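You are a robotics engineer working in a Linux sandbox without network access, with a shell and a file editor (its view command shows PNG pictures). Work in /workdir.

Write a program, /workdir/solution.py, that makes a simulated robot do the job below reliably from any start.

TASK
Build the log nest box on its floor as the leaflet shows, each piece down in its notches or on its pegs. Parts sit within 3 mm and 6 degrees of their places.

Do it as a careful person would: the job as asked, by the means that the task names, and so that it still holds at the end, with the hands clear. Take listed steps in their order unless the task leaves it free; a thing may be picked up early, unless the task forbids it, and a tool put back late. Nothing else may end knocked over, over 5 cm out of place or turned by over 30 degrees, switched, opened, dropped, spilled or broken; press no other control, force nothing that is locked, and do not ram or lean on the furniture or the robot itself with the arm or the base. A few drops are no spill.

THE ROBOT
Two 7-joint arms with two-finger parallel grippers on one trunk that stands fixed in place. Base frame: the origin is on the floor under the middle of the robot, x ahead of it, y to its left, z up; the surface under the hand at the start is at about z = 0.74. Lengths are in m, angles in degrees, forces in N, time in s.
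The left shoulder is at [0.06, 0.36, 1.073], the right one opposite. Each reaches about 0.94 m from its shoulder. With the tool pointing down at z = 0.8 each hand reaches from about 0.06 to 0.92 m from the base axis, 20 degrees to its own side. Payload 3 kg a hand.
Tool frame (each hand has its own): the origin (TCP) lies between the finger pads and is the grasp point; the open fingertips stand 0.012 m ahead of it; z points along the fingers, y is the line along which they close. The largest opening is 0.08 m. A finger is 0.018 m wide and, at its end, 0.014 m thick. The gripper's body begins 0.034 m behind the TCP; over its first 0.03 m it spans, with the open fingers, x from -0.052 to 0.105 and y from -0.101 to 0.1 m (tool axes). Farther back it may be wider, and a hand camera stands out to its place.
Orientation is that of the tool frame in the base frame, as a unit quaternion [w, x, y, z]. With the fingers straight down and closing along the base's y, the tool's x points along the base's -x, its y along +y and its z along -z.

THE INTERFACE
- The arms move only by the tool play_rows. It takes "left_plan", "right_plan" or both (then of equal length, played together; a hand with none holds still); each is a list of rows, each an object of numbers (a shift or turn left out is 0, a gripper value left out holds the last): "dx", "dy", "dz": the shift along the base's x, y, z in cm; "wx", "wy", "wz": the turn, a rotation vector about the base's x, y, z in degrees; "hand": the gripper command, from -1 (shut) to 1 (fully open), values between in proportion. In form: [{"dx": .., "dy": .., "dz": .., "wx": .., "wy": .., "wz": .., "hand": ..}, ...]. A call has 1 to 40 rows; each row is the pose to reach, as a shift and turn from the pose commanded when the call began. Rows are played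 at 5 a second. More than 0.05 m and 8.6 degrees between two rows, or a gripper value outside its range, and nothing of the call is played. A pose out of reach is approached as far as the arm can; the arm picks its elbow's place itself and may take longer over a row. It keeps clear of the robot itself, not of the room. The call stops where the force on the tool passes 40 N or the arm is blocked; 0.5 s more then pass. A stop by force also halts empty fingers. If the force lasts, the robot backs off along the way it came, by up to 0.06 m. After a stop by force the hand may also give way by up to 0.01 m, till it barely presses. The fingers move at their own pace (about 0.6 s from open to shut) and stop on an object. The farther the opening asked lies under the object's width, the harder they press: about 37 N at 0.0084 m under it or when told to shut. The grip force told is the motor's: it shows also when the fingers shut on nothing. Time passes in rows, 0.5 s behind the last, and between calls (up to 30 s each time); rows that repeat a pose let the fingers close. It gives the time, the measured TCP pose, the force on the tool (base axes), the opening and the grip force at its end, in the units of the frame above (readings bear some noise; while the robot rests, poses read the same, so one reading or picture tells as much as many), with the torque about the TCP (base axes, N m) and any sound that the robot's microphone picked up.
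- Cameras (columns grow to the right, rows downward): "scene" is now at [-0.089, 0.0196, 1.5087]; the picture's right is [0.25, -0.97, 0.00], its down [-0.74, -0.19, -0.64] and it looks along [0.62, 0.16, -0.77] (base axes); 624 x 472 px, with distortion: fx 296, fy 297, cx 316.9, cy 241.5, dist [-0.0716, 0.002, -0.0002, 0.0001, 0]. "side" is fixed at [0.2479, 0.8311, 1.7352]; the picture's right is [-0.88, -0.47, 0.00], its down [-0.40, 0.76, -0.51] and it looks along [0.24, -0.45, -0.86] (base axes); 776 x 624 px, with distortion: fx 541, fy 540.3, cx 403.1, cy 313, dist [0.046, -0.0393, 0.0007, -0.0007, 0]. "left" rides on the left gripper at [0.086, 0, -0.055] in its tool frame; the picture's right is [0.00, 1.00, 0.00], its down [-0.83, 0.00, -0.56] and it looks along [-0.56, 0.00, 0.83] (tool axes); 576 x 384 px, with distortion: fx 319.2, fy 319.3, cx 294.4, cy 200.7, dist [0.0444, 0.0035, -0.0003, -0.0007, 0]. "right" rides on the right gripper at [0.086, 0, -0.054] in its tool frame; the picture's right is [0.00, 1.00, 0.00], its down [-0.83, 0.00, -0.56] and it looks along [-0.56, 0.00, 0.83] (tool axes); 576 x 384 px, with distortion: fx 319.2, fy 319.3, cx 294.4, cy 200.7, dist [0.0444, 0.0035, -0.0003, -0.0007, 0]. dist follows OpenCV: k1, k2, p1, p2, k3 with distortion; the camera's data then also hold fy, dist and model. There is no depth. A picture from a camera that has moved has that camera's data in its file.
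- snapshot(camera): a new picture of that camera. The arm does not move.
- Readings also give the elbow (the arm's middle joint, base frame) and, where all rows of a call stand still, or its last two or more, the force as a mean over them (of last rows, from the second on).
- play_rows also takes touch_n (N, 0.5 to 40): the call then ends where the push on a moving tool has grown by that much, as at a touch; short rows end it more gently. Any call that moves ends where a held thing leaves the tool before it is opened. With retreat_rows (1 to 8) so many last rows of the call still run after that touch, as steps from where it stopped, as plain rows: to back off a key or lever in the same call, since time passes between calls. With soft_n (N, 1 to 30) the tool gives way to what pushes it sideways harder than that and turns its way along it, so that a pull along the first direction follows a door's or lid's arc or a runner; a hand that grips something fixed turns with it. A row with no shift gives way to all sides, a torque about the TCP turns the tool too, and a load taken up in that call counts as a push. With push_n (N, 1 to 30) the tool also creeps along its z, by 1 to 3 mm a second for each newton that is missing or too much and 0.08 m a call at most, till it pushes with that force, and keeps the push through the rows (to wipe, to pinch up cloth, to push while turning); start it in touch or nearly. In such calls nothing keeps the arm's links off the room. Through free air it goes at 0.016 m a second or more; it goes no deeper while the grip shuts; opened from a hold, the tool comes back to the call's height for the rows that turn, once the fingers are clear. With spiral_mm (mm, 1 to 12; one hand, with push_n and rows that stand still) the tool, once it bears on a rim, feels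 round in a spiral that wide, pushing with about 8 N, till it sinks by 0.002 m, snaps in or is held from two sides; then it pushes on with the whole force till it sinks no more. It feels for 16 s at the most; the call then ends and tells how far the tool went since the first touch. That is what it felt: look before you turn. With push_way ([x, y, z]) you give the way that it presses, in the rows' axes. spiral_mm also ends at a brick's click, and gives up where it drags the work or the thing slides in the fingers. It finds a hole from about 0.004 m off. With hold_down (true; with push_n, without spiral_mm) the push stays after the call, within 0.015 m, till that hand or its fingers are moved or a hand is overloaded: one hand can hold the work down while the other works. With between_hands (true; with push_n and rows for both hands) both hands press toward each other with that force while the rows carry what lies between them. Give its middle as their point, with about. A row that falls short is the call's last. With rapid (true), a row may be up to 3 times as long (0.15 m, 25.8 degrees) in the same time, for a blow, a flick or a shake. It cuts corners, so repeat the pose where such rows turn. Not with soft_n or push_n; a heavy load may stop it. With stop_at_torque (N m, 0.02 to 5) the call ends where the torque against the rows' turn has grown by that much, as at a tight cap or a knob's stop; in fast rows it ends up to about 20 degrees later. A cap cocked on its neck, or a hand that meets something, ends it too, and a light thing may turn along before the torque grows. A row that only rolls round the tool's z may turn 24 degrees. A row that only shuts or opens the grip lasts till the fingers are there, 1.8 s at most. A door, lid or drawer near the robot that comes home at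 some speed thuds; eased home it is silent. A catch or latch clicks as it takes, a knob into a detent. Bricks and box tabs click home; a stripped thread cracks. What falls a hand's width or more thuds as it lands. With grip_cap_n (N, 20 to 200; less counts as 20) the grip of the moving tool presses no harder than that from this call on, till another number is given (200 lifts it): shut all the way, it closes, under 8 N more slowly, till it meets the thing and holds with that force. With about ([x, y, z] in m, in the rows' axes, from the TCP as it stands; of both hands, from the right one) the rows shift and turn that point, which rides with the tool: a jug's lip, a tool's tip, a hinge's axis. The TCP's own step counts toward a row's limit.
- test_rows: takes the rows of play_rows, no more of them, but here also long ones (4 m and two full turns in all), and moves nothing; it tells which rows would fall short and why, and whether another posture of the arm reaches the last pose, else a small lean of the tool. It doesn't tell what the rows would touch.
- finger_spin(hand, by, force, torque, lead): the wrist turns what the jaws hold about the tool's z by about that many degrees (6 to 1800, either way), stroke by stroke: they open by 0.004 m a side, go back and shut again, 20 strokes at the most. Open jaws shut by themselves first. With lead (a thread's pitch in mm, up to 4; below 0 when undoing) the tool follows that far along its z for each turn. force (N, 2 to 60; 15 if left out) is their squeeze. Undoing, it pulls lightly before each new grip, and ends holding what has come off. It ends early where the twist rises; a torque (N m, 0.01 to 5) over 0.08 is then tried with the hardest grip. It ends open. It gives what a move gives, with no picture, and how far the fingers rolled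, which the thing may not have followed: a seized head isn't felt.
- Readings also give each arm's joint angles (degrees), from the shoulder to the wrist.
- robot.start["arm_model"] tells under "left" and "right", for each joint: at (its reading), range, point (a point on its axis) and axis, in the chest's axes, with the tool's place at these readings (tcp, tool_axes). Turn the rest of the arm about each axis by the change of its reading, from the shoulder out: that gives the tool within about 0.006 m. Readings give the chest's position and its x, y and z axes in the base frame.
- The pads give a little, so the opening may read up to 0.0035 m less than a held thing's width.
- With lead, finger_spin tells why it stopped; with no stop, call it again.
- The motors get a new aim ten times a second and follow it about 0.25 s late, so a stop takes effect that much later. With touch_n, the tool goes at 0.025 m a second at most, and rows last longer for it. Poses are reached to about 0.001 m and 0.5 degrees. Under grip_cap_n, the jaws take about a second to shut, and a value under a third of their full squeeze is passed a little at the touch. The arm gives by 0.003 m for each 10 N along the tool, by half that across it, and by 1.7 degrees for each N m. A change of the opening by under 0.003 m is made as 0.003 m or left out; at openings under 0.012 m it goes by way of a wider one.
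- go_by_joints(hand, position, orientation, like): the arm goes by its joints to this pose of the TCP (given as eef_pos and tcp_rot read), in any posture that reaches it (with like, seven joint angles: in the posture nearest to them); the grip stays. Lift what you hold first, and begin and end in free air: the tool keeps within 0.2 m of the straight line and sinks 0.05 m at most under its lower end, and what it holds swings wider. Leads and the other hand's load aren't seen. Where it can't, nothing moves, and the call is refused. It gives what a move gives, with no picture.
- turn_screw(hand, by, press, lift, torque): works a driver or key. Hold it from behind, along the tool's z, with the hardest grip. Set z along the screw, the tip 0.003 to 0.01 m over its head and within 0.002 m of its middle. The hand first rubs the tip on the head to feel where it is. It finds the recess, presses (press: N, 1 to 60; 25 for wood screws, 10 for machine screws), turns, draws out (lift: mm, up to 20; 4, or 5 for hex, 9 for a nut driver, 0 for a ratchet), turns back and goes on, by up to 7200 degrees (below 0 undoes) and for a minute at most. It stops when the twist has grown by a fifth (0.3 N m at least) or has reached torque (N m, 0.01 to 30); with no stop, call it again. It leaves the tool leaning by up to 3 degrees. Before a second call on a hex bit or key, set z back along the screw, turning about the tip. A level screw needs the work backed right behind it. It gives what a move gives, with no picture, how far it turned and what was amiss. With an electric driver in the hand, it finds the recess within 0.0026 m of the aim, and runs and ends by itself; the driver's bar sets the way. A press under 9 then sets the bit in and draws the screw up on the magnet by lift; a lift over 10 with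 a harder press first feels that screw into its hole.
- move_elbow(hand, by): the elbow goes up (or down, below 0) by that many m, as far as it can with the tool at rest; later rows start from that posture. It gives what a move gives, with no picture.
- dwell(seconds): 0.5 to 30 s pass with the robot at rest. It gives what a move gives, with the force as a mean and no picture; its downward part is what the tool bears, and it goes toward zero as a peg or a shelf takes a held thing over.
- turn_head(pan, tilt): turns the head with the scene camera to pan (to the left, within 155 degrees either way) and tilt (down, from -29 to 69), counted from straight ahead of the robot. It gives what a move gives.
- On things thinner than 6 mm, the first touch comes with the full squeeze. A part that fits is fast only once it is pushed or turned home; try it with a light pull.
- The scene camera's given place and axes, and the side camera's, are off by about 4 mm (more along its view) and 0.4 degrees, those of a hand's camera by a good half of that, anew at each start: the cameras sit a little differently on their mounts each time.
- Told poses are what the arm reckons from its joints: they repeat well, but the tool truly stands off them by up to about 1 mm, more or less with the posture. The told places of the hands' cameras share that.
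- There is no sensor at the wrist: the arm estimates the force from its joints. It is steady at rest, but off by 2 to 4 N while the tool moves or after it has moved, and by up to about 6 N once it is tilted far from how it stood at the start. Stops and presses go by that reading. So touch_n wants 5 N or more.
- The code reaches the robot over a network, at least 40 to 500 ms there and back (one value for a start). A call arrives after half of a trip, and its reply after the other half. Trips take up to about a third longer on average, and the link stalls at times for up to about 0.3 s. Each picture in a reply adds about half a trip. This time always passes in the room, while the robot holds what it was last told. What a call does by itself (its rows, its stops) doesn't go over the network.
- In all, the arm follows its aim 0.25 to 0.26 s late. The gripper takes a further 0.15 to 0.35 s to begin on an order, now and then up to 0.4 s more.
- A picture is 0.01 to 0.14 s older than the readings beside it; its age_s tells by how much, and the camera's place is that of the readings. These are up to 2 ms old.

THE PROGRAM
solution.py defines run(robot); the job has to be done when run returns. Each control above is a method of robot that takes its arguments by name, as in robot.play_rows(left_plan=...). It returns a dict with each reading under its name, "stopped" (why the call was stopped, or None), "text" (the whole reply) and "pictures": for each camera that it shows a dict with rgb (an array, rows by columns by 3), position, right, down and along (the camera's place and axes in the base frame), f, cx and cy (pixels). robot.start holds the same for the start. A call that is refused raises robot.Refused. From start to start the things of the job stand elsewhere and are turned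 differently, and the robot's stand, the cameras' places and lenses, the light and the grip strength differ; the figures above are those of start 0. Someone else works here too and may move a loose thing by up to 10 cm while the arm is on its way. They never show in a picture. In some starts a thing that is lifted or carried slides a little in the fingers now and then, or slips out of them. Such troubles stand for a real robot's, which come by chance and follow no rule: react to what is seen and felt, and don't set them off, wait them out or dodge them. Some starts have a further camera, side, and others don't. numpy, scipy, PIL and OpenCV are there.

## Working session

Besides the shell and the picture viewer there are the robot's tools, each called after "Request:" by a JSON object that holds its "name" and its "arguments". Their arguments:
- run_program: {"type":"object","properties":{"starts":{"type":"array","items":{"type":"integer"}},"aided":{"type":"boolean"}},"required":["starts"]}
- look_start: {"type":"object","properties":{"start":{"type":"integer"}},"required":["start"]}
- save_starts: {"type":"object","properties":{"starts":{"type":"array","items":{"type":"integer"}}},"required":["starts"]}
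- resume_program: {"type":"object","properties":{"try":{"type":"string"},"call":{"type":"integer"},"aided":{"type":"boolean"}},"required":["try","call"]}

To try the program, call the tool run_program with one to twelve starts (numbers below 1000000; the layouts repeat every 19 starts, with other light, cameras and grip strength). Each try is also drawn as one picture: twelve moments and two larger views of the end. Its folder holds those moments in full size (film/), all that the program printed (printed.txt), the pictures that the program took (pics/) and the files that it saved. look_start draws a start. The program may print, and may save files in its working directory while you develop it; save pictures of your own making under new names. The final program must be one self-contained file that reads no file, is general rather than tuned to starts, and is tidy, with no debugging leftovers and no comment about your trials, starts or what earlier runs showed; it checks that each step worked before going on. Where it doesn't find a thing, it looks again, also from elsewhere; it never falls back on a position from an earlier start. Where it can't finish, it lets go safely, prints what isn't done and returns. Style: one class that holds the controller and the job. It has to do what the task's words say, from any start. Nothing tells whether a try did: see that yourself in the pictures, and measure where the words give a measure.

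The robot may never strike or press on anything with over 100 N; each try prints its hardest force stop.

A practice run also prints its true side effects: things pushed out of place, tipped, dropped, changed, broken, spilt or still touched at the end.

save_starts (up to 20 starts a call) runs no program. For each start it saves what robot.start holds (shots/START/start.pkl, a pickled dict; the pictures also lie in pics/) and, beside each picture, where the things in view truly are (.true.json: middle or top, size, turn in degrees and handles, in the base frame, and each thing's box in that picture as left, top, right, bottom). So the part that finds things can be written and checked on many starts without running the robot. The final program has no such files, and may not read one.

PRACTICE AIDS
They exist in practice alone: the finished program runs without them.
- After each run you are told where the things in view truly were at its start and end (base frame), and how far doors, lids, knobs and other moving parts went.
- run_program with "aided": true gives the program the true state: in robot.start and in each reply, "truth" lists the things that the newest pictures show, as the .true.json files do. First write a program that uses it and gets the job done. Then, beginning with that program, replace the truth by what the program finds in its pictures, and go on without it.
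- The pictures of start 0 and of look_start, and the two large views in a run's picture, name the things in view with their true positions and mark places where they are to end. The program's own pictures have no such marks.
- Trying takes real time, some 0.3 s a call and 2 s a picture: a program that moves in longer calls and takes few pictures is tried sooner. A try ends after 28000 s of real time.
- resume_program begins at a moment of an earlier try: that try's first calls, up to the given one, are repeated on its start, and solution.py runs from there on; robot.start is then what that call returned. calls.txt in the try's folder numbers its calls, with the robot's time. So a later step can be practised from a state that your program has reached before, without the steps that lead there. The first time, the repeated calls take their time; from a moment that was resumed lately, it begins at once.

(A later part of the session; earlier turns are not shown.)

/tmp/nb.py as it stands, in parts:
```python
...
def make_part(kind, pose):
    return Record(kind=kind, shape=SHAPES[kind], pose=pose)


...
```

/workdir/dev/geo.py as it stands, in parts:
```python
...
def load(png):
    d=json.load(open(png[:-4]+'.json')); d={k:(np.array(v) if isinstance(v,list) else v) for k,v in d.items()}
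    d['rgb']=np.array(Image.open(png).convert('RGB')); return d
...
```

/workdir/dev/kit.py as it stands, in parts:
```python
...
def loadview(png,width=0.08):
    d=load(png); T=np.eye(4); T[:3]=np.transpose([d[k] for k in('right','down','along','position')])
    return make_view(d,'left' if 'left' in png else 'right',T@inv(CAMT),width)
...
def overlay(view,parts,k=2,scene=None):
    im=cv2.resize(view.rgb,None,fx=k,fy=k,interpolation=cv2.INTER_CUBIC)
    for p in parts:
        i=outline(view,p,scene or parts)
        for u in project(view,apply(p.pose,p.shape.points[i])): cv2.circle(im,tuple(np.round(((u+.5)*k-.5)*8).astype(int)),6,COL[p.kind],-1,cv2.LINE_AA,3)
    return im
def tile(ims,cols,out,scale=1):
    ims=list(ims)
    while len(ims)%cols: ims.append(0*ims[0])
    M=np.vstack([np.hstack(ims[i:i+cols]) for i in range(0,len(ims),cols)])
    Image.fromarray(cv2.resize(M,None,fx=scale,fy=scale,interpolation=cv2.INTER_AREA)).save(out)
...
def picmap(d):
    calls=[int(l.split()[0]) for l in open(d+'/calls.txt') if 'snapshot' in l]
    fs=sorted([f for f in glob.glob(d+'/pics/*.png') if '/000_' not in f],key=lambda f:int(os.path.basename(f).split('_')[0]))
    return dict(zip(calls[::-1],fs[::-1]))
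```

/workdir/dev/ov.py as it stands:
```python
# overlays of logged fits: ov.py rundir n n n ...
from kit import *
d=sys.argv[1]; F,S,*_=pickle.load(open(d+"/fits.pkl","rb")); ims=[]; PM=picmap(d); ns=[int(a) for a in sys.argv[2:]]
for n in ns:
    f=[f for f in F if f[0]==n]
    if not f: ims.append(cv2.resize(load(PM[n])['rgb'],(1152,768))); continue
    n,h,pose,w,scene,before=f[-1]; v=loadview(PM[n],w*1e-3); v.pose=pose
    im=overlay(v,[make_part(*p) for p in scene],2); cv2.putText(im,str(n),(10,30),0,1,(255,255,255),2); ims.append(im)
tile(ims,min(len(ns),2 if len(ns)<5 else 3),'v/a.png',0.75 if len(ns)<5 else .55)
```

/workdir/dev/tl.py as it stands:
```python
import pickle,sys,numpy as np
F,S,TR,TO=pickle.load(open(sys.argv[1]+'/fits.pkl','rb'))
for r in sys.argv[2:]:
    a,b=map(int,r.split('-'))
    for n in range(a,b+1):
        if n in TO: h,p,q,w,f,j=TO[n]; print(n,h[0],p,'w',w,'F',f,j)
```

```bash
cd /workdir && sed -n '/== step 20/,$p' runs/027_start48/log.txt | grep -v "changed by as much" | cut -c1-200
```

```text
[452 992s] == step 20 build_in right chimney [ 0.855 -0.151] -> [0.579 0.115] cost 10.0 open 36 grip [ -1.    0.   24.5   0.  -22.    0. ] 0s
[454 998s]    fit chimney [-0.   0.4  0.1  0.   0.   0.1] like 0.72 agr 0.72 amt 80 
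[459 1010s]    fit chimney [ 3.4 -0.4  1.8 -0.   0.9 -0. ] like 0.85 agr 0.85 amt 38 
[459 1010s]    fit floor [ 0.1  0.2  2.1  0.   0.  -0.1] like 0.00 agr 0.70 amt 797 
[461 1012s]    fit chimney [ 2.3 -0.3  2.5  0.   0.6  0. ] like 0.88 agr 0.88 amt 39 
[461 1012s]    fit floor [ 0.1  0.3  1.7 -0.1  0.1  0.3] like 0.00 agr 0.52 amt 776 
[462 1015s]    lower short 12.39 dF [0.6 0.9 0.5] w 0.0198 err [ 1.   0.1 12.4 -0.1 -0.1 -0.1]
[464 1016s]    fit chimney [ 2.2 -0.3  2.5 -0.1  1.2  0. ] like 0.88 agr 0.88 amt 37 
[464 1016s]    fit floor [-0.5 -0.6  1.9 -0.1  0.  -0.1] like 0.00 agr 0.59 amt 857 
[465 1019s]    lower short 10.49 dF [ 2.8 -0.5  1.8] w 0.0198 err [ 0.8 -0.1 10.5  0.2 -0.4 -0.2]
[467 1020s]    fit chimney [ 2.5 -0.4  2.2  0.1  0.7  0. ] like 0.85 agr 0.85 amt 39 
[467 1020s]    fit floor [-0.2  0.6  0.9  0.1  0.1 -0.1] like 0.00 agr 0.50 amt 767 
[468 1024s]    lower short 10.26 dF [ 0.6  0.1 -0.5] w 0.0198 err [ 0.6  0.1 10.3 -0.1 -0.1  0.1]
[468 1024s] PRINT Piece 20: the chimney does not go down.
[472 1030s]    fit chimney [-2.7 -0.6 -0.   0.4  0.6 -0. ] like 0.29 agr 0.29 amt 68 
[474 1036s]    lower short -0.23 dF [-0.3  0.5  0.1] w 0.0198 err [ 0.2  0.6 -0.2  0.1  0.1  0.3]
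[477 1040s]    fit chimney [ 2.6  0.5  0.1  0.  -0.   0.1] like 0.62 agr 0.62 amt 81 
[507 1081s] survey from 477 house 19 {'chimney': 1} [0.76] 12s
[508 1081s] == step 20 build_in right chimney [ 0.553 -0.05 ] -> [0.579 0.114] cost 10.7 open 36 grip [ -0.3   0.   23.6   0.  -12.    0. ] 1s
[510 1098s]    fit chimney [-0.5 -0.4  0.1 -0.   0.  -0.2] like 0.70 agr 0.70 amt 80 
[515 1110s]    fit chimney [ 2.2 -0.3 -0.1  0.2 -0.2 -0. ] like 0.63 agr 0.63 amt 52 
[515 1110s]    fit floor [ 0.4 -0.8  1.8  0.2  0.1 -0.1] like 0.00 agr 0.58 amt 908 
[517 1112s]    fit chimney [ 2.2 -0.2  0.1  0.1 -0.3 -0. ] like 0.47 agr 0.47 amt 50 
[517 1112s]    fit floor [ 0.6  0.3  1.8  0.1 -0.1 -0. ] like 0.00 agr 0.55 amt 897 
[518 1114s]    lower short 16.20 dF [-0.5 -1.4  2. ] w 0.0201 err [ 0.1  0.7 16.2  0.2 -0.3 -0.2]
[520 1115s]    fit chimney [ 3.2 -0.4 -0.4  0.4  0.1 -0. ] like 0.46 agr 0.46 amt 52 
[520 1115s]    fit floor [-0.2 -0.1  2.   0.1 -0.   0.1] like 0.00 agr 0.59 amt 920 
[521 1118s]    lower short 15.48 dF [ 0.2 -0.5  2. ] w 0.0201 err [ 0.2  0.1 15.5 -0.  -0.2  0.1]
[523 1120s]    fit chimney [ 2.4 -0.2  0.1  0.3 -0.2 -0. ] like 0.49 agr 0.49 amt 51 
[523 1120s]    fit floor [-0.4 -0.2  1.8  0.1 -0.  -0.1] like 0.00 agr 0.53 amt 863 
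[524 1122s]    lower short 15.85 dF [-0.8 -0.4  1.1] w 0.0201 err [-0.1 -0.2 15.9  0.  -0.2 -0.3]
[524 1122s] PRINT Piece 20: the chimney does not go down.
[527 1132s] STOP right stopped in row 13 (right hand): the held thing left the tool; the commanded pose is now the measured one [0.5284, -0.0523, 0.8346] [-1.2, -1.9, 0.1] 0.0 {'heard': 'thud, thud'}
[527 1132s] PRINT Piece 20: the chimney left the fingers.
[557 1174s] survey from 527 house 19 {'chimney': 1} [0.72] 24s
[557 1174s]    fallen chimney [ 451.3 -335.3  749.7   31.2  -81.9   33.5] lying 0.72
[558 1174s] == step 20 build_in right chimney [ 0.451 -0.335] -> [0.58  0.114] cost 19.9 open 36 grip [ 6.5  0.  17.8  0.  60.   0. ] 0s
[560 1202s]    fit chimney [-0.3 -0.2 -0.1  0.3  0.  -0. ] like 0.71 agr 0.71 amt 78 
[564 1213s] STOP right stopped in row 10 (right hand): the held thing left the tool; the commanded pose is now the measured one [0.5482, -0.1976, 0.9126] [-1.8, -2.2, -0.1] 0.0 {}
[564 1213s] PRINT Piece 20: the chimney left the fingers.
[594 1254s] survey from 564 house 19 {'chimney': 1} [0.79] 25s
[594 1254s]    fallen chimney [ 585.1 -215.3  749.3  -24.7   83.4   26.7] lying 0.79
[595 1254s] == step 20 build_in right chimney [ 0.585 -0.215] -> [0.58  0.114] cost 16.8 open 36 grip [ -5.3   0.   19.3   0.  -45.    0. ] 0s
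[597 1282s]    fit chimney [ 0.1 -0.1 -0.   1.2 -0.  -0. ] like 0.78 agr 0.78 amt 79 
[602 1295s]    fit chimney [ 4.4 -0.3 -0.6 -0.1 -2.  -0. ] like 0.88 agr 0.88 amt 49 
[602 1295s]    fit floor [-0.6 -0.1  0.5  0.  -0.   0. ] like 0.00 agr 0.61 amt 404 
[604 1297s]    fit chimney [ 4.  -0.3 -4.3 -0.  -0.5 -0. ] like 0.55 agr 0.55 amt 39 
[604 1297s]    fit floor [ 0.3  1.8  0.3 -0.  -0.   0.1] like 0.00 agr 0.69 amt 312 
[605 1300s]    lower short 10.72 dF [-0.2 -0.9  0.8] w 0.0186 err [ 0.2 -0.6 10.7  0.  -0.2  0.3]
[607 1301s]    fit chimney [ 4.7 -0.4 -0.2 -0.  -2.  -0. ] like 0.75 agr 0.75 amt 50 
[607 1301s]    fit floor [-0.2  0.1  0.5 -0.   0.   0. ] like 0.00 agr 0.55 amt 284 
[608 1304s]    lower short 14.72 dF [ 1.1 -0.2  0.5] w 0.0186 err [ 0.1 -0.8 14.7 -0.5 -0.  -0.1]
[610 1305s]    fit chimney [ 2.4 -0.3 -4.7 -0.4  0.1 -0. ] like 0.60 agr 0.60 amt 33 
[610 1305s]    fit floor [-0.1  0.   0.1  0.  -0.  -0. ] like 0.00 agr 0.69 amt 315 
[611 1308s]    lower short 10.77 dF [ 0.8 -0.4  2. ] w 0.0186 err [ 0.1 -0.4 10.8 -0.3  0.   0. ]
[611 1308s] PRINT Piece 20: the chimney does not go down.
[615 1318s]    fit chimney [-0.  -0.   1.4 -0.  -1.7  0. ] like 0.63 agr 0.63 amt 32 
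[617 1323s]    lower short 0.14 dF [ 2.   2.2 -0.1] w 0.0189 err [-0.1  0.3  0.  -0.  -0.   0.2]
[620 1327s]    fit chimney [-0.1  1.6 -0.9 -0.2 -0.   0. ] like 0.79 agr 0.79 amt 79 
[637 1354s] UNWIND left [-21.1, -21.0, -19.1, 135.8, -5.7, 80.0, 5.6]
[651 1371s] survey from 620 house 19 {'chimney': 1} [0.78] 22s
[651 1371s]    fallen chimney [576.6 -51.4 749.7  87.4 -49.9  93.7] lying 0.78
[652 1371s] == step 20 build_in right chimney [ 0.577 -0.051] -> [0.58  0.114] cost 18.8 open 36 grip [ -5.3   0.   19.3   0.  -45.    0. ] 1s
[654 1397s]    fit chimney [ 0.1  0.7 -0.4  0.  -0.  -0. ] like 0.77 agr 0.77 amt 79 
[659 1412s]    fit chimney [ 2.1 -0.3 -1.4 -0.1 -1.3 -0. ] like 0.88 agr 0.88 amt 50 
[659 1412s]    fit floor [-0.8  0.5  0.6  0.  -0.  -0.3] like 0.00 agr 0.52 amt 408 
[661 1414s]    fit chimney [ 0.7 -0.3 -1.6  0.4 -0.9 -0. ] like 0.29 agr 0.29 amt 47 
[661 1414s]    fit floor [ 0.   1.3  0.5  0.  -0.   0.4] like 0.00 agr 0.74 amt 301 
[662 1417s]    lower short 14.95 dF [-1.   0.4  0.4] w 0.0186 err [-0.5 -1.2 15.  -0.1 -0.1  0.3]
[664 1418s]    fit chimney [ 1.3 -0.4 -2.   0.3 -1.1 -0. ] like 0.31 agr 0.31 amt 49 
[664 1418s]    fit floor [ 0.  -1.   0.5 -0.  -0.  -0.9] like 0.00 agr 0.58 amt 279 
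[665 1421s]    lower short 12.10 dF [1.4 1.5 0. ] w 0.0186 err [ 0.7 -0.4 12.1 -0.1 -0.3  0.3]
[667 1422s]    fit chimney [ 1.3 -0.3 -1.9  0.2 -1.  -0. ] like 0.42 agr 0.42 amt 50 
[667 1422s]    fit floor [-0.   0.9  0.5 -0.   0.   0.7] like 0.00 agr 0.64 amt 296 
[668 1425s]    lower short 13.06 dF [0.1 1.4 1.6] w 0.0186 err [ 1.5 -0.7 13.1 -0.1 -0.5 -0.1]
[668 1425s] PRINT Piece 20: the chimney does not go down.
[672 1435s]    fit chimney [-1.3  0.1 -0.6 -0.3 -1.1 -0. ] like 0.74 agr 0.74 amt 35 
[674 1440s]    lower short 1.43 dF [-1.6 -0.3  3.4] w 0.0186 err [-1.5  0.6  0.2 -0.   0.1  0.4]
[677 1444s]    fit chimney [-0.   0.5  0.1  0.7 -0.  -0. ] like 0.80 agr 0.80 amt 80 
[707 1487s] survey from 677 house 19 {'chimney': 1} [0.77] 22s
[707 1487s]    fallen chimney [552.  -52.4 750.1  86.9 -50.3  93.1] lying 0.77
[709 1514s] UNWIND right [-20.5, -20.8, -19.6, 135.6, -5.9, 80.4, 5.8]
[710 1514s] == step 20 build_in right chimney [ 0.552 -0.052] -> [0.58  0.114] cost 18.8 open 36 grip [ -5.3   0.   19.3   0.  -45.    0. ] 1s
[712 1518s]    fit chimney [ 0.1  0.9  0.   0.3 -0.  -0. ] like 0.78 agr 0.78 amt 79 
[717 1534s]    fit chimney [ 5.8 -0.5 -2.2 -0.  -0.9 -0. ] like 0.76 agr 0.76 amt 56 
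[717 1534s]    fit floor [-0.6  0.8  0.7 -0.   0.   0.5] like 0.00 agr 0.63 amt 402 
[719 1535s]    fit chimney [ 4.1 -0.4 -2.4  0.2 -0.6 -0. ] like 0.31 agr 0.31 amt 56 
[719 1535s]    fit floor [ 0.2  1.1  0.3 -0.  -0.  -0.5] like 0.00 agr 0.70 amt 312 
[720 1538s]    lower short 14.64 dF [-0.1 -0.2  0.5] w 0.0189 err [ 0.3 -0.3 14.6 -0.   0.3  0.3]
[722 1539s]    fit chimney [ 4.1 -0.4 -1.9 -0.  -1.1 -0. ] like 0.84 agr 0.84 amt 53 
[722 1539s]    fit floor [ 0.  -0.3  0.5 -0.  -0.  -0. ] like 0.00 agr 0.53 amt 282 
[723 1542s]    lower short 14.67 dF [-0.3 -0.3  1.6] w 0.0189 err [ 0.1 -0.6 14.7 -0.1 -0.   0.3]
[725 1543s]    fit chimney [ 2.9 -0.5 -2.2  0.3 -0.8 -0. ] like 0.27 agr 0.27 amt 56 
[725 1543s]    fit floor [-0.3 -0.   0.5 -0.  -0.  -0.1] like 0.00 agr 0.71 amt 313 
[726 1546s]    lower short 14.54 dF [0.9 0.  1.4] w 0.0189 err [ 0.  -0.8 14.5  0.1 -0.  -0.2]
[726 1546s] PRINT Piece 20: the chimney does not go down.
[730 1557s]    fit chimney [ 1.   0.  -0.8 -0.2 -1.  -0. ] like 0.83 agr 0.83 amt 44 
[732 1562s]    lower short 0.21 dF [-0.4  0.3  1. ] w 0.0189 err [-0.3  0.5 -0.1  0.2  0.3  0. ]
[735 1566s]    fit chimney [ 0.1  1.6 -1.2  0.5 -0.  -0. ] like 0.77 agr 0.77 amt 78 
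[765 1608s] survey from 735 house 19 {'chimney': 1} [0.71] 30s
[765 1608s]    fallen chimney [528.6 -50.3 750.   86.4 -50.9  92.6] lying 0.71
[767 1640s] == step 20 build_in left chimney [ 0.529 -0.05 ] -> [0.58  0.114] cost 18.0 open 36 grip [ -6.5   0.   17.8   0.  -60.    0. ] 1s
[769 1648s]    fit chimney [-0.  -0.5 -0.2 -1.2 -0.  -0. ] like 0.82 agr 0.82 amt 90 
[774 1660s]    fit chimney [ 2.5  0.5 -3.3 -0.2  4.5  0. ] like 0.38 agr 0.38 amt 66 
[774 1660s]    fit floor [-0.4  0.   0.9 -0.1 -0.  -0.1] like 0.00 agr 0.93 amt 191 
[776 1662s]    fit chimney [-1.9  0.3 -2.3 -0.1 -0.8  0. ] like 0.51 agr 0.51 amt 43 
[776 1662s]    fit floor [-0.  -0.4  0.5  0.   0.   0. ] like 0.00 agr 0.57 amt 192 
[777 1665s]    lower short 13.99 dF [-1.1  0.2  0.9] w 0.0189 err [ 0.3  1.3 14.   0.1 -0.1 -0.2]
[779 1666s]    fit chimney [-1.6  0.3 -3.1 -0.   3.4  0. ] like 0.54 agr 0.54 amt 46 
[779 1666s]    fit floor [-0.   0.8  0.9 -0.  -0.   0.1] like 0.00 agr 0.75 amt 214 
[780 1669s]    lower short 13.16 dF [-0.3  1.7  1.7] w 0.0189 err [ 0.5  0.5 13.1 -0.   0.2  0.2]
[782 1670s]    fit chimney [ 0.9  0.5 -2.1  0.   1.7  0. ] like 0.48 agr 0.48 amt 45 
[782 1670s]    fit floor [-0.  -0.3  0.6  0.   0.  -0.1] like 0.00 agr 0.68 amt 183 
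[783 1674s]    lower short 0.15 dF [ 0.1 -0.9  4.4] w 0.0189 err [-0.4  0.4  0.2 -0.1 -0.5 -0.2]
[786 1678s]    fit floor [ 0.4 -0.7 -0.  -0.  -0.  -0.1] like 0.00 agr 0.69 amt 458 
[786 1678s]    fit chimney [ 0.7  0.1  1.1  0.1  0.2 -0. ] like 0.91 agr 0.91 amt 90 
[796 1703s] UNWIND left [-20.5, -21.1, -19.7, 135.9, -6.0, 80.1, 6.0]
[796 1703s] PRINT The nest box is built.
```

```bash
cd /workdir && python dev/ov.py runs/027_start47 102 139 239 340; cp v/a.png v/b.png; python dev/ov.py runs/027_start48 459 461 517 604 661 719; python dev/tl.py runs/027_start47 101-106
```

```text
101 l [0.5878, 0.3637, 0.8453] w 0.0321 F [-0.2, -1.0, -1.8] [12.3, 19.0, -12.0, 132.0, 7.8, 29.3, 79.7]
103 l [0.5858, 0.3637, 0.7559] w 0.0321 F [2.3, -1.6, -1.2] [9.4, 31.9, -8.1, 129.2, 12.6, 19.9, 76.6]
104 l [0.5858, 0.3638, 0.7559] w 0.0 F [2.1, -1.6, -1.4] [8.7, 31.9, -7.5, 129.2, 13.1, 19.9, 75.9]
105 l [0.5858, 0.3638, 0.7559] w 0.0321 F [2.0, -1.6, -1.5] [8.7, 31.9, -7.5, 129.2, 13.1, 19.9, 75.9]
106 l [0.586, 0.3648, 0.8456] w 0.0321 F [1.6, -2.3, 0.1] [12.0, 18.9, -12.0, 132.0, 8.7, 30.0, 79.2]
```

View /workdir/v/b.png

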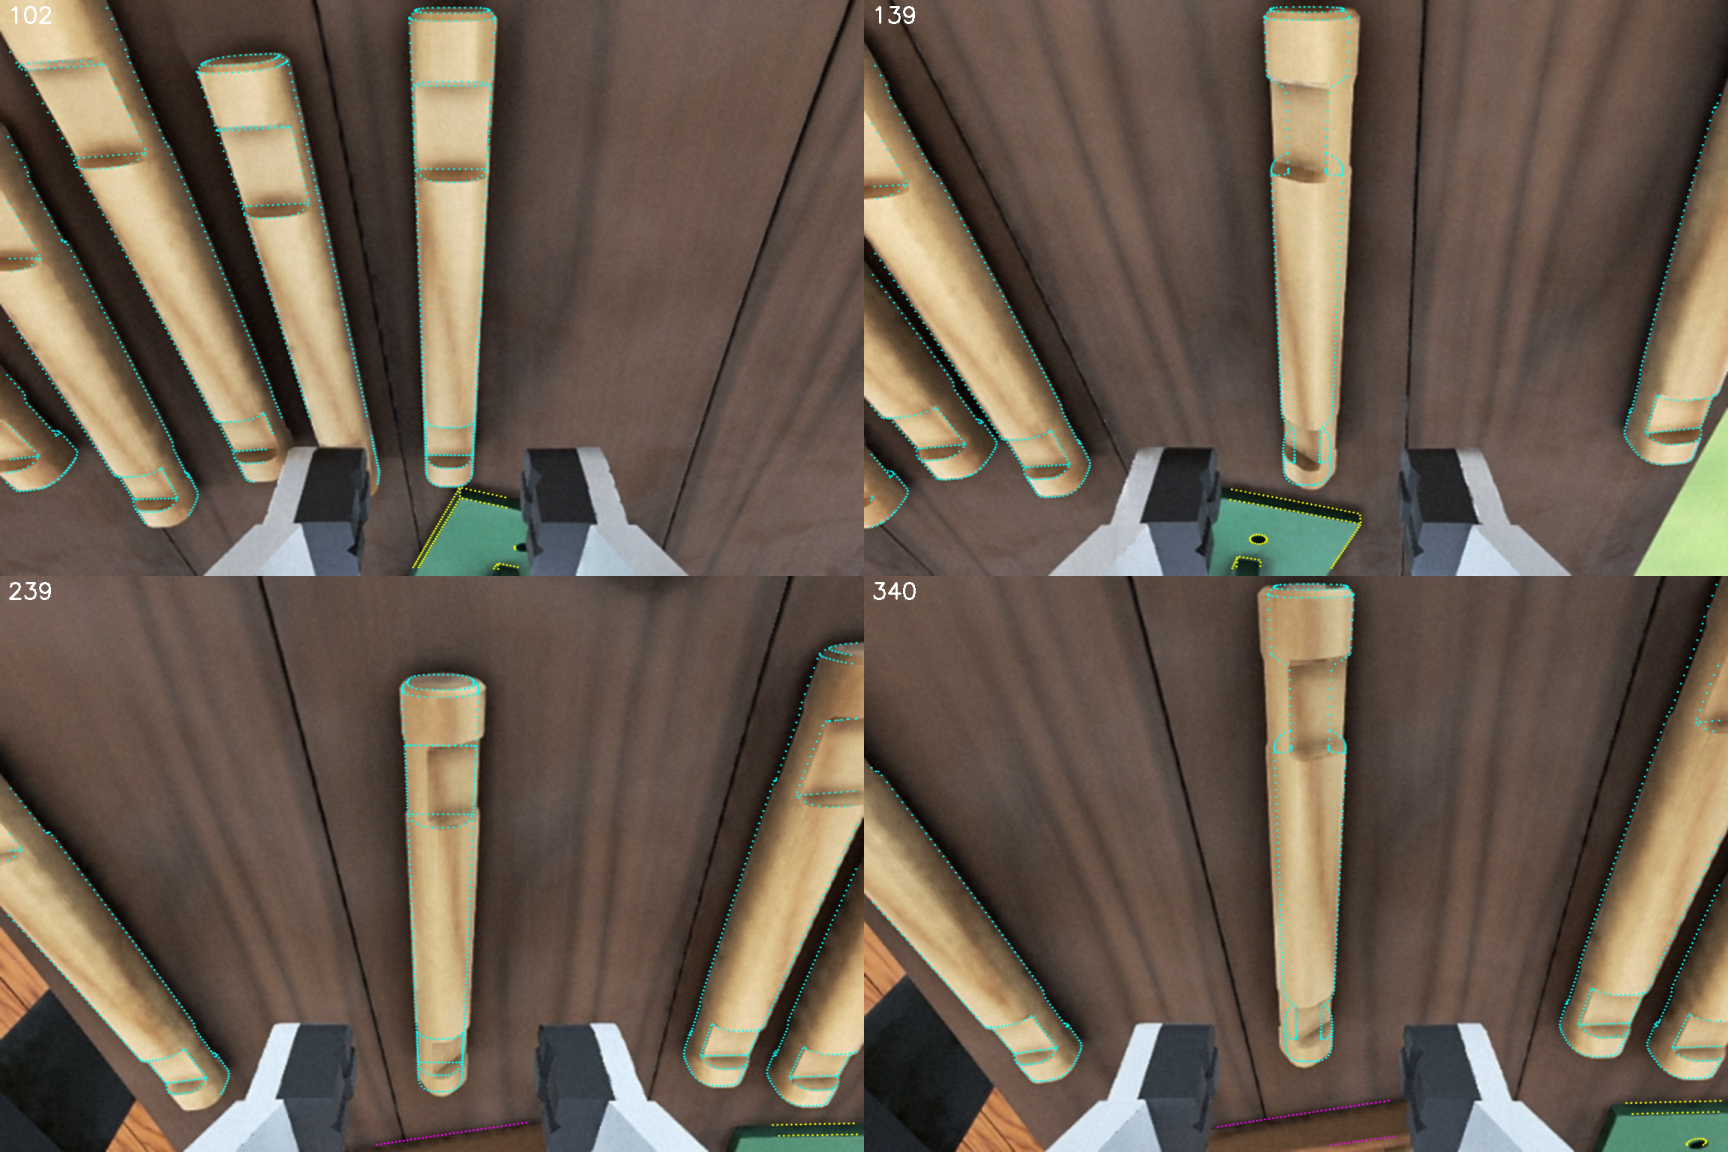

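View /workdir/v/a.png

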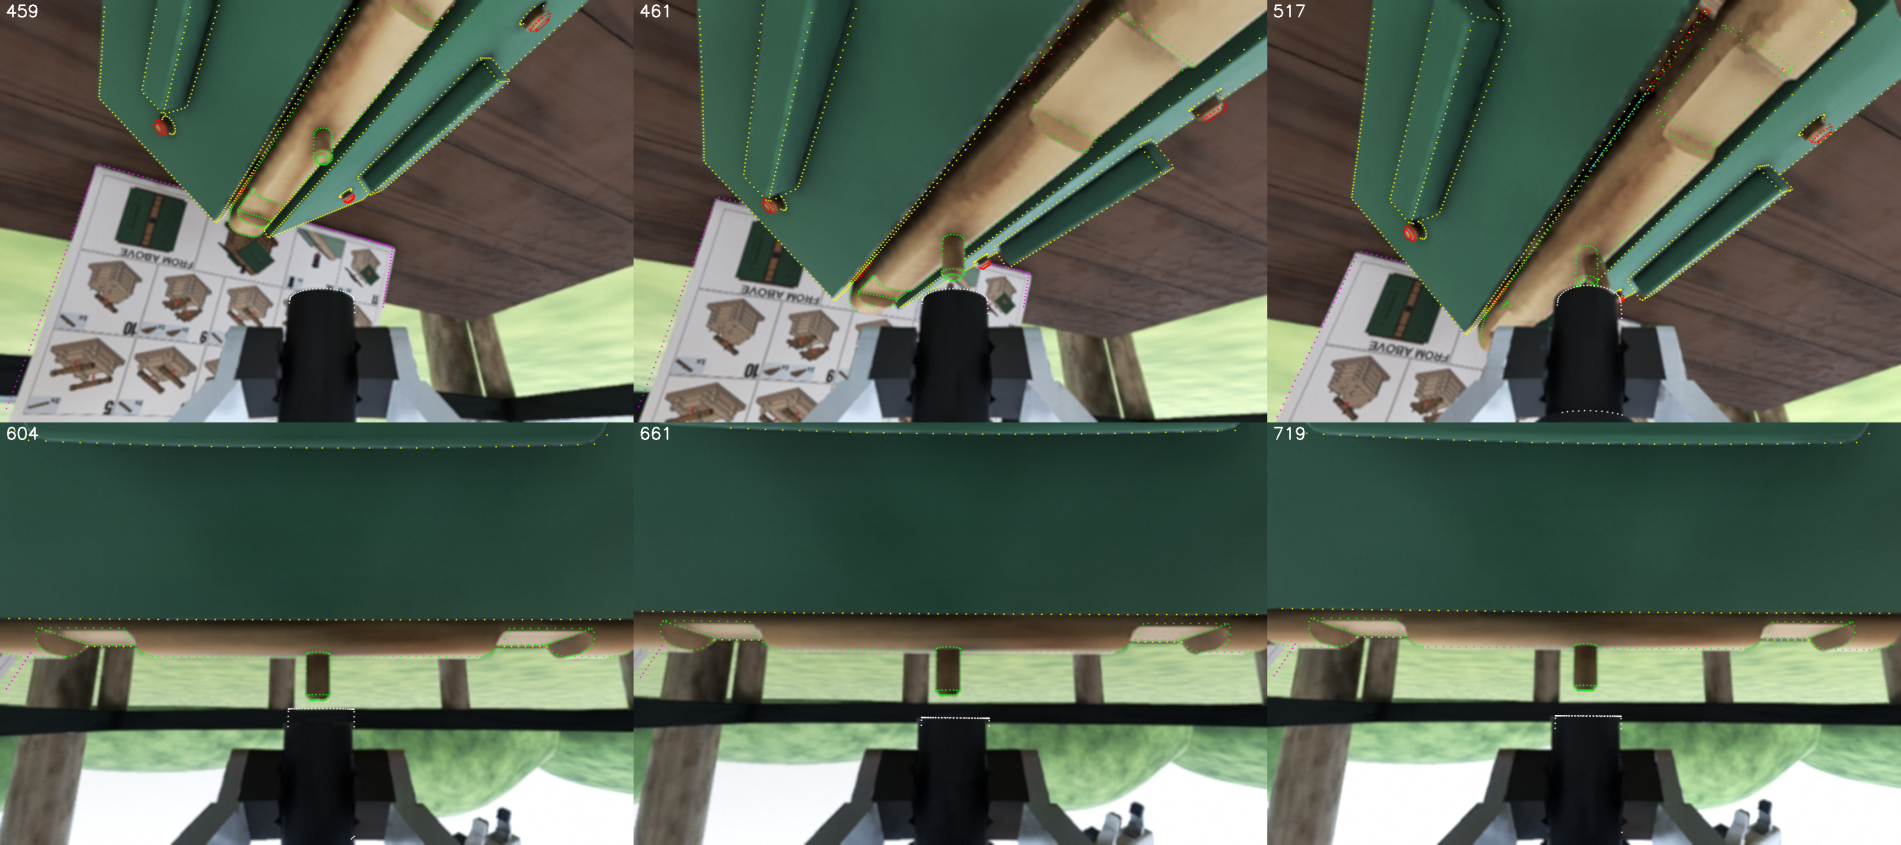

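```bash
cd /workdir && grep mounts runs/027_start48/log.txt; awk '/== step/{h=$7; s=$5} /search|fit floor|lower short/{if(h=="right" && s<20) print s, $0}' runs/027_start48/log.txt | cut -c1-150 | head -50; for r in runs/02[017]_*; do echo "# $r $(grep '== step 20' $r/log.txt | head -1 | cut -d' ' -f7,16-)"; sed -n '/== step 20/,$p' $r/log.txt | grep -E "fit chimney|fit floor|lower" | sed -n 2,6p | awk '/lower/{printf "short %s\n",$5; exit} {match($0,/\[[^s]*\] like/); a=substr($0,RSTART,RLENGTH-5); gsub(/ +/," ",a); printf "%s%s ", substr($4,1,1), a}'; done
```

```text
[30 43s] mounts [ 0.6  1.5  0.5 -0.3  0.2  0.1] [ 2.  -2.   0.1 -0.1  0.  -0.1]
[39 89s] mounts [ 0.7  1.2  0.4 -0.3  0.2  0. ] [ 1.7 -1.7  0.3 -0.1  0.  -0.2]
4 [120 273s]    search short log [-0.6 -0.7 -0.7  0.1  1.3  0.7] agr 0.77
4 [120 273s]    fit floor [-0.7 -0.4 -0.2  0.  -0.  -0.1] like 0.76 agr 0.80 amt 518 
4 [122 275s]    search short log [ 0.2 -0.7  0.1  0.1  0.5  0.6] agr 0.82
4 [122 275s]    fit floor [ 0.1  0.3 -0.2  0.   0.  -0.1] like 0.70 agr 0.76 amt 291 
4 [123 279s]    lower short 0.79 dF [-2.  -0.4  3.9] w 0.021 err [ 0.5  0.5  0.8 -0.2  0.1  0.1]
4 [126 283s]    fit floor [ 0.4 -0.1  0.4  0.  -0.   0.1] like 0.61 agr 0.80 amt 687 
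8 [184 416s]    search short log [ 0.5 -0.1 -0.3 -0.   1.2  0.2] agr 0.73
8 [184 416s]    fit floor [ 0.1  0.1  0.3  0.  -0.  -0.1] like 0.54 agr 0.73 amt 715 
8 [186 418s]    search short log [ 0.6 -0.4  0.6 -0.5  0.4  0.6] agr 0.79
8 [186 418s]    fit floor [-0.2 -0.5 -0.3  0.  -0.1  0.1] like 0.74 agr 0.72 amt 451 
8 [187 422s]    lower short 1.35 dF [-1.6 -0.1  3. ] w 0.0213 err [ 0.4 -0.5  1.3 -0.1  0.2 -0.1]
8 [190 426s]    fit floor [ 0.1  0.4  0.8  0.  -0.  -0.1] like 0.70 agr 0.71 amt 850 
12 [327 714s]    search short log [-1.  -0.5 -0.6  0.1  1.3  0.4] agr 0.80
12 [327 714s]    fit floor [ 0.   0.4 -0.1  0.  -0.  -0.2] like 0.54 agr 0.70 amt 915 
12 [329 716s]    search short log [-0.2 -0.3  0.4 -0.   0.3  0.4] agr 0.81
12 [329 716s]    fit floor [ 0.2 -0.3 -0.2  0.  -0.  -0.1] like 0.49 agr 0.63 amt 623 
12 [330 720s]    lower short 0.63 dF [-0.3 -0.6  1.5] w 0.021 err [ 0.1 -0.4  0.6 -0.1  0.  -0.3]
12 [333 724s]    fit floor [-0.3 -0.1  0.6  0.  -0.  -0.3] like 0.67 agr 0.69 amt 1053 
15 [379 830s]    search gable [-3.1 -0.7 -1.1  0.6  0.1  0.7] agr 0.75
15 [379 830s]    fit floor [-1.5  1.3  0.6  0.1 -0.  -0.1] like 0.62 agr 0.69 amt 820 
15 [381 832s]    search gable [-2.8 -0.4 -1.   0.3  0.1  0.4] agr 0.82
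15 [381 832s]    fit floor [ 0.1 -0.1  0.5  0.1 -0.   0.1] like 0.34 agr 0.57 amt 812 
15 [382 836s]    lower short -0.12 dF [-0.2  0.4  1.5] w 0.0216 err [ 0.3  0.  -0.1 -0.3  0.1 -0.3]
15 [385 840s]    fit floor [-0.5  0.2  0.1  0.1  0.  -0.2] like 0.34 agr 0.69 amt 944 
16 [393 861s]    search gable [-3.5 -0.6 -1.2  0.1  2.   0.5] agr 0.77
16 [393 861s]    fit floor [ 1.1 -0.5  0.6  0.1 -0.  -0.1] like 0.83 agr 0.65 amt 944 
16 [395 863s]    search gable [-1.7 -0.6 -1.   0.5  0.7  0.7] agr 0.77
16 [395 863s]    fit floor [-0.4 -0.1  0.3  0.1 -0.  -0. ] like 0.32 agr 0.64 amt 796 
16 [396 867s]    lower short 0.18 dF [-0.3  0.  -0.6] w 0.0216 err [-0.5 -0.4  0.2  0.   0.1  0. ]
16 [399 871s]    fit floor [0.2 0.  0.  0.  0.  0.2] like 0.77 agr 0.66 amt 993 
17 [414 914s]    search ridge [ 3.  -0.3  0.9 -0.5  0.1  0.7] agr 0.73
17 [414 914s]    fit floor [-0.2 -0.6  0.1 -0.1 -0.1 -0. ] like 0.96 agr 0.71 amt 1084 
17 [416 916s]    search ridge [ 2.7 -0.3 -0.1 -0.5  0.7  0.6] agr 0.69
17 [416 916s]    fit floor [ 0.1  0.3  0.3 -0.  -0.1 -0. ] like 0.62 agr 0.68 amt 1241 
17 [417 920s]    lower short 0.71 dF [-0.7  1.6  2.7] w 0.021 err [ 0.3  0.4  0.6 -0.3  0.3 -0.1]
17 [420 924s]    fit floor [-0.  -0.5  0.  -0.1  0.   0. ] like 0.54 agr 0.70 amt 1339 
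# runs/020_start38 right cost 8.6 open 36 grip [ -0.3   0.   23.6   0.  -12.    0. ] 1s
c[ 0.3 -0.5 0.1 0.7 0.2 -0. ] f[ 0.6 -0.4 1.8 0. -0. -0.1] c[ 0. -0.8 0.7 0.1 -0.6 -0. ] f[ 0.4 0.3 2. 0.1 -0.1 0.1] short 10.27
# runs/020_start39 left 6.8 open 36 grip [ 0.  0. 22.  0.  0.  0.] 1s
c[ 0. -0.2 -0.4 0.1 -0.7 -0. ] f[-0.4 1.3 2.2 -0. 0. 0.1] c[-0.3 0. -0.2 0.2 -0.5 0. ] f[-0.1 -0.3 2.1 -0. 0.1 -0.3] short -0.49
# runs/020_start40 left cost 6.5 open 36 grip [ 0.  0. 22.  0.  0.  0.] 2s
c[ 2.2 0.7 -0.1 -0.3 1. 0. ] f[ 0.1 -0.4 2.1 -0. 0.1 0.3] c[ 1.7 0.4 0.3 -0.3 0.9 -0. ] f[ 0.1 -0.3 2.7 -0. 0. -0.1] short -0.14
# runs/020_start41 left cost 6.6 open 36 grip [ 0.  0. 22.  0.  0.  0.] 2s
c[-1.1 0.1 0.3 -0. -0.3 0. ] f[-0.2 0.5 3. 0. 0. 0.2] c[-0.8 0.1 0.5 0. -0.4 0. ] f[ 0.1 -0.7 3.4 -0.1 -0. 0.1] short -0.34
# runs/020_start42 right cost 6.6 open 36 grip [ 0.  0. 22.  0.  0.  0.] 1s
c[ 0.2 -0.1 -0.2 -0.1 0.6 -0. ] f[ 0.1 -2.2 1.5 -0. -0.1 -0.5] c[-0.3 0.2 0.1 -0. 0.3 -0. ] f[-0.2 0.5 2.2 -0. -0. 0.5] short -0.68
# runs/020_start43 left 6.5 open 36 grip [ 0.  0. 22.  0.  0.  0.] 1s
c[ 0.2 0.9 -0.6 0.1 0.2 0. ] f[-0.4 -0.6 2.2 -0. 0.1 -0.1] c[ 0.1 0.5 -0.5 -0.1 0.1 0. ] f[-0.1 -0.1 1.9 -0.1 0. 0. ] short -0.45
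# runs/020_start44 right 6.8 open 36 grip [ 0.  0. 22.  0.  0.  0.] 1s
c[ 0.3 0.4 -0.1 -0.1 -0.1 0. ] f[ 0.5 -0.6 2.8 0. -0. -0.1] c[ 0.4 0. -0. -0.2 -0.2 -0. ] f[ 0.2 -0.3 2.4 -0.1 -0. -0.3] short -0.05
# runs/020_start46 left 7.1 open 36 grip [ 0.  0. 22.  0.  0.  0.] 1s
c[ 0.5 0.2 -0.5 -0.1 0.5 0. ] f[-0.4 1.1 2.2 0. -0.1 0.3] c[ 1.8 0.2 -1.4 0. -2.6 0. ] f[-0. 0.5 2.5 0.1 0. -0. ] short -0.78
# runs/021_start30 left 6.9 open 36 grip [ 0.  0. 22.  0.  0.  0.] 1s
c[ 0.6 0.8 -0.5 -0.4 0.4 0. ] f[ 0.8 -0.1 1.5 -0.1 -0. 0.1] c[-0. 0.6 -0.6 -0.2 0.1 0. ] f[-0.2 0.2 1.3 -0. -0.1 -0. ] short -0.46
# runs/021_start37 right 7.2 open 36 grip [ 0.  0. 22.  0.  0.  0.] 1s
c[ 2.2 -1. -0.3 0.3 1. -0. ] f[-0.9 0.5 1.1 -0. -0.1 -0.2] c[ 1.5 -0.8 -0.1 0.1 0.6 -0. ] f[ 0.1 -0.3 1.3 -0.1 -0.1 0.1] short -0.12
# runs/021_start38 right cost 8.6 open 36 grip [ -0.3   0.   23.6   0.  -12.    0. ] 0s
c[-0.9 -0.9 1.4 0.5 -0.9 -0. ] f[ 0.6 0.5 1.1 0. -0.1 0.1] c[ 0.2 -0.9 0.7 0.4 0.2 -0. ] f[ 0.1 0.5 1.3 0.1 -0.1 -0.1] short -0.46
# runs/021_start44 right 6.8 open 36 grip [ 0.  0. 22.  0.  0.  0.] 0s
c[-0.2 0.2 -0.3 0. 0.2 -0. ] f[-0.7 1.9 0.6 -0. -0. -0.1] c[-0.5 0.3 -0.1 0.1 -0. 0. ] f[ 0.4 0.4 1.6 -0. -0.1 0.1] short -0.41
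# runs/027_start45 left 6.5 open 36 grip [ 0.  0. 22.  0.  0.  0.] 1s
c[-2.6 -0.1 -0.7 0.1 -0.1 -0. ] f[ 0. -0.2 1.3 -0. 0.1 0.2] c[ 0.8 -0. -0.8 -0.2 -3.2 0. ] f[ 0.5 0.6 1.2 -0. -0. -0.1] short -0.32
# runs/027_start47 
# runs/027_start48 right 10.0 open 36 grip [ -1.    0.   24.5   0.  -22.    0. ] 0s
c[ 3.4 -0.4 1.8 -0. 0.9 -0. ] f[ 0.1 0.2 2.1 0. 0. -0.1] c[ 2.3 -0.3 2.5 0. 0.6 0. ] f[ 0.1 0.3 1.7 -0.1 0.1 0.3] short 12.39
# runs/027_start50 right cost 6.8 open 36 grip [ 0.  0. 22.  0.  0.  0.] 1s
c[-1. -0.3 0.3 -0.1 -1.2 0. ] f[ 2.1 -0.2 1.7 0. -0.1 0.2] c[-0.4 -0.6 -0.4 -0.1 -0.1 -0. ] f[-0.1 -0.2 1.7 -0. -0.1 0. ] short -0.15
# runs/027_start52 left 13.4 open 36 grip [ 6.5  0.  17.8  0.  60.   0. ] 0s
c[-0.7 0.2 -0.3 -0.4 -0.3 -0. ] f[-0.3 0.8 1.4 0. 0. -0.1] c[-0.9 0.1 -0.4 -0.2 -0.3 -0. ] f[ 0.1 0. 1.4 0. -0. 0.1] short 0.07
# runs/027_start53 right 6.7 open 36 grip [ 0.  0. 22.  0.  0.  0.] 1s
c[-3.2 0.2 1.1 -0.5 3.4 0. ] f[0.2 0.2 1.3 0. 0. 0.4] c[ 0.8 0.1 0.6 -0. 1.1 0. ] f[-0. 0.8 0.8 0.1 0. -0.4] short 0.25
# runs/027_start54 left 6.5 open 36 grip [ 0.  0. 22.  0.  0.  0.] 1s
c[ 1.5 0.4 0.6 -0. -0.3 0. ] f[-0.1 -0.5 1.9 -0. 0.1 -0.2] c[ 1.6 0.3 0.4 -0.1 0.4 0. ] f[-0.1 -0.5 1.9 -0. -0. 0. ] short -0.23
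# runs/027_start55 right cost 6.8 open 36 grip [ 0.  0. 22.  0.  0.  0.] 1s
c[-1.2 -1.1 -0.6 0.3 0.8 -0. ] f[ 0.3 -0.5 1.1 -0. -0. 0.1] c[-1.1 -1.2 -0.3 0.2 0.5 -0. ] f[ 0.5 0.4 1.5 0. -0.1 0.1] short -0.43
# runs/027_start70 right 8.4 open 36 grip [ -0.3   0.   23.6   0.  -12.    0. ] 1s
c[ 0.1 0.5 0.3 -0.1 0.2 0. ] f[-1.4 -0.9 1. -0.2 0. -0.1] c[ 0.1 0.7 0.2 -0.1 0.6 0. ] f[ 0.4 1.3 0.3 0. -0. -0. ] short 0.22
```

```bash
cd /workdir && cat > dev/t28.py <<'E'
# zoomed crops of the held chimney: t28.py run:n ...
from kit import *
ims=[]
for a in sys.argv[1:]:
    d,n=a.split(':'); d='runs/'+d; n=int(n); F=pickle.load(open(d+"/fits.pkl","rb"))[0]; PM=picmap(d)
    n,h,pose,w,scene,before=[f for f in F if f[0]==n][-1]; v=loadview(PM[n],w*1e-3); v.pose=pose
    v.rgb=(255*(v.rgb/255)**.55).astype(np.uint8)
    im=overlay(v,[make_part(*p) for p in scene if p[0] in('chimney','ridge')],3,[make_part(*p) for p in scene])[3*190:,3*215:3*365]
    im=np.ascontiguousarray(im); cv2.putText(im,a[4:],(10,30),0,1,(255,255,0),2); ims.append(im)
tile(ims,4,'v/a.png',1)
E
python dev/t28.py 027_start48:459 027_start48:461 027_start48:464 027_start48:467 027_start48:515 027_start48:517 027_start48:520 027_start48:472; grep -A12 "== step 20" runs/027_start53/log.txt | cut -c1-120;  python dev/tl.py runs/027_start48 453-470
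```

```text
[383 883s] == step 20 build_in right chimney [ 0.623 -0.191] -> [0.506 0.143] cost 6.7 open 36 grip [ 0.  0. 22.  0.  0.
[385 888s]    fit chimney [-0.3  0.4  0.1  0.   0.  -0.1] like 0.78 agr 0.78 amt 77 
[390 900s]    fit chimney [-3.2  0.2  1.1 -0.5  3.4  0. ] like 0.45 agr 0.45 amt 43 
[390 900s]    fit floor [0.2 0.2 1.3 0.  0.  0.4] like 0.00 agr 0.76 amt 1175 
[392 902s]    fit chimney [ 0.8  0.1  0.6 -0.   1.1  0. ] like 0.33 agr 0.33 amt 40 
[392 902s]    fit floor [-0.   0.8  0.8  0.1  0.  -0.4] like 0.00 agr 0.62 amt 905 
[393 906s]    lower short 0.25 dF [ 1.1 -0.9  0.1] w 0.0198 err [ 0.1  0.2  0.3  0.4 -0.1 -0. ]
[396 910s]    fit floor [ 0.3 -0.4  0.7  0.   0.  -0. ] like 0.00 agr 0.76 amt 1055 
[396 910s]    fit chimney [-0.5  0.8  0.7  0.1 -0.2 -0. ] like 0.84 agr 0.84 amt 79 
[406 938s] PRINT The nest box is built.
453 r [0.8254, -0.1683, 0.8474] w 0.036 F [-0.7, -1.8, 0.2] [15.5, 50.4, -2.1, 82.5, 16.4, 26.6, -29.2]
455 r [0.8544, -0.1519, 0.7648] w 0.036 F [-1.3, 0.1, 1.3] [15.3, 67.1, -1.3, 64.4, 15.4, 27.9, -27.7]
456 r [0.8544, -0.1519, 0.7648] w 0.0198 F [-1.4, 0.2, 1.0] [15.3, 67.1, -1.3, 64.4, 15.4, 27.9, -27.7]
457 r [0.8249, -0.1688, 0.8483] w 0.0198 F [-0.2, -0.5, 0.6] [15.9, 50.3, -2.6, 82.5, 18.0, 27.0, -30.3]
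458 r [0.5779, 0.1144, 1.0051] w 0.0198 F [-0.7, -0.9, -0.3] [57.7, 22.1, -15.7, 106.6, -0.8, 30.8, 17.6]
460 r [0.5735, 0.1125, 0.9567] w 0.0198 F [-1.4, -1.4, 0.8] [59.5, 25.8, -17.2, 109.5, 1.2, 24.2, 17.0]
462 r [0.5752, 0.1133, 0.9464] w 0.0198 F [-0.8, -0.5, 1.3] [59.0, 27.0, -16.8, 109.5, 1.4, 22.7, 17.0]
463 r [0.5736, 0.1128, 0.9663] w 0.0198 F [-0.1, -0.3, 0.2] [59.5, 24.9, -17.2, 109.4, 0.7, 24.9, 17.3]
465 r [0.5755, 0.1132, 0.9447] w 0.0198 F [2.7, -0.8, 2.0] [58.5, 27.0, -16.3, 110.1, 1.5, 21.1, 17.0]
466 r [0.5742, 0.1131, 0.9564] w 0.0198 F [-0.6, -0.6, 1.5] [58.5, 25.8, -16.3, 109.7, 1.1, 23.3, 16.6]
468 r [0.5751, 0.1135, 0.9438] w 0.0198 F [0.0, -0.5, 1.0] [58.7, 27.3, -16.5, 109.4, 0.7, 22.6, 17.6]
469 r [0.5435, 0.0973, 1.0271] w 0.0198 F [-0.8, -1.9, 0.3] [61.9, 14.5, -18.5, 114.5, -4.2, 30.4, 20.8]
```

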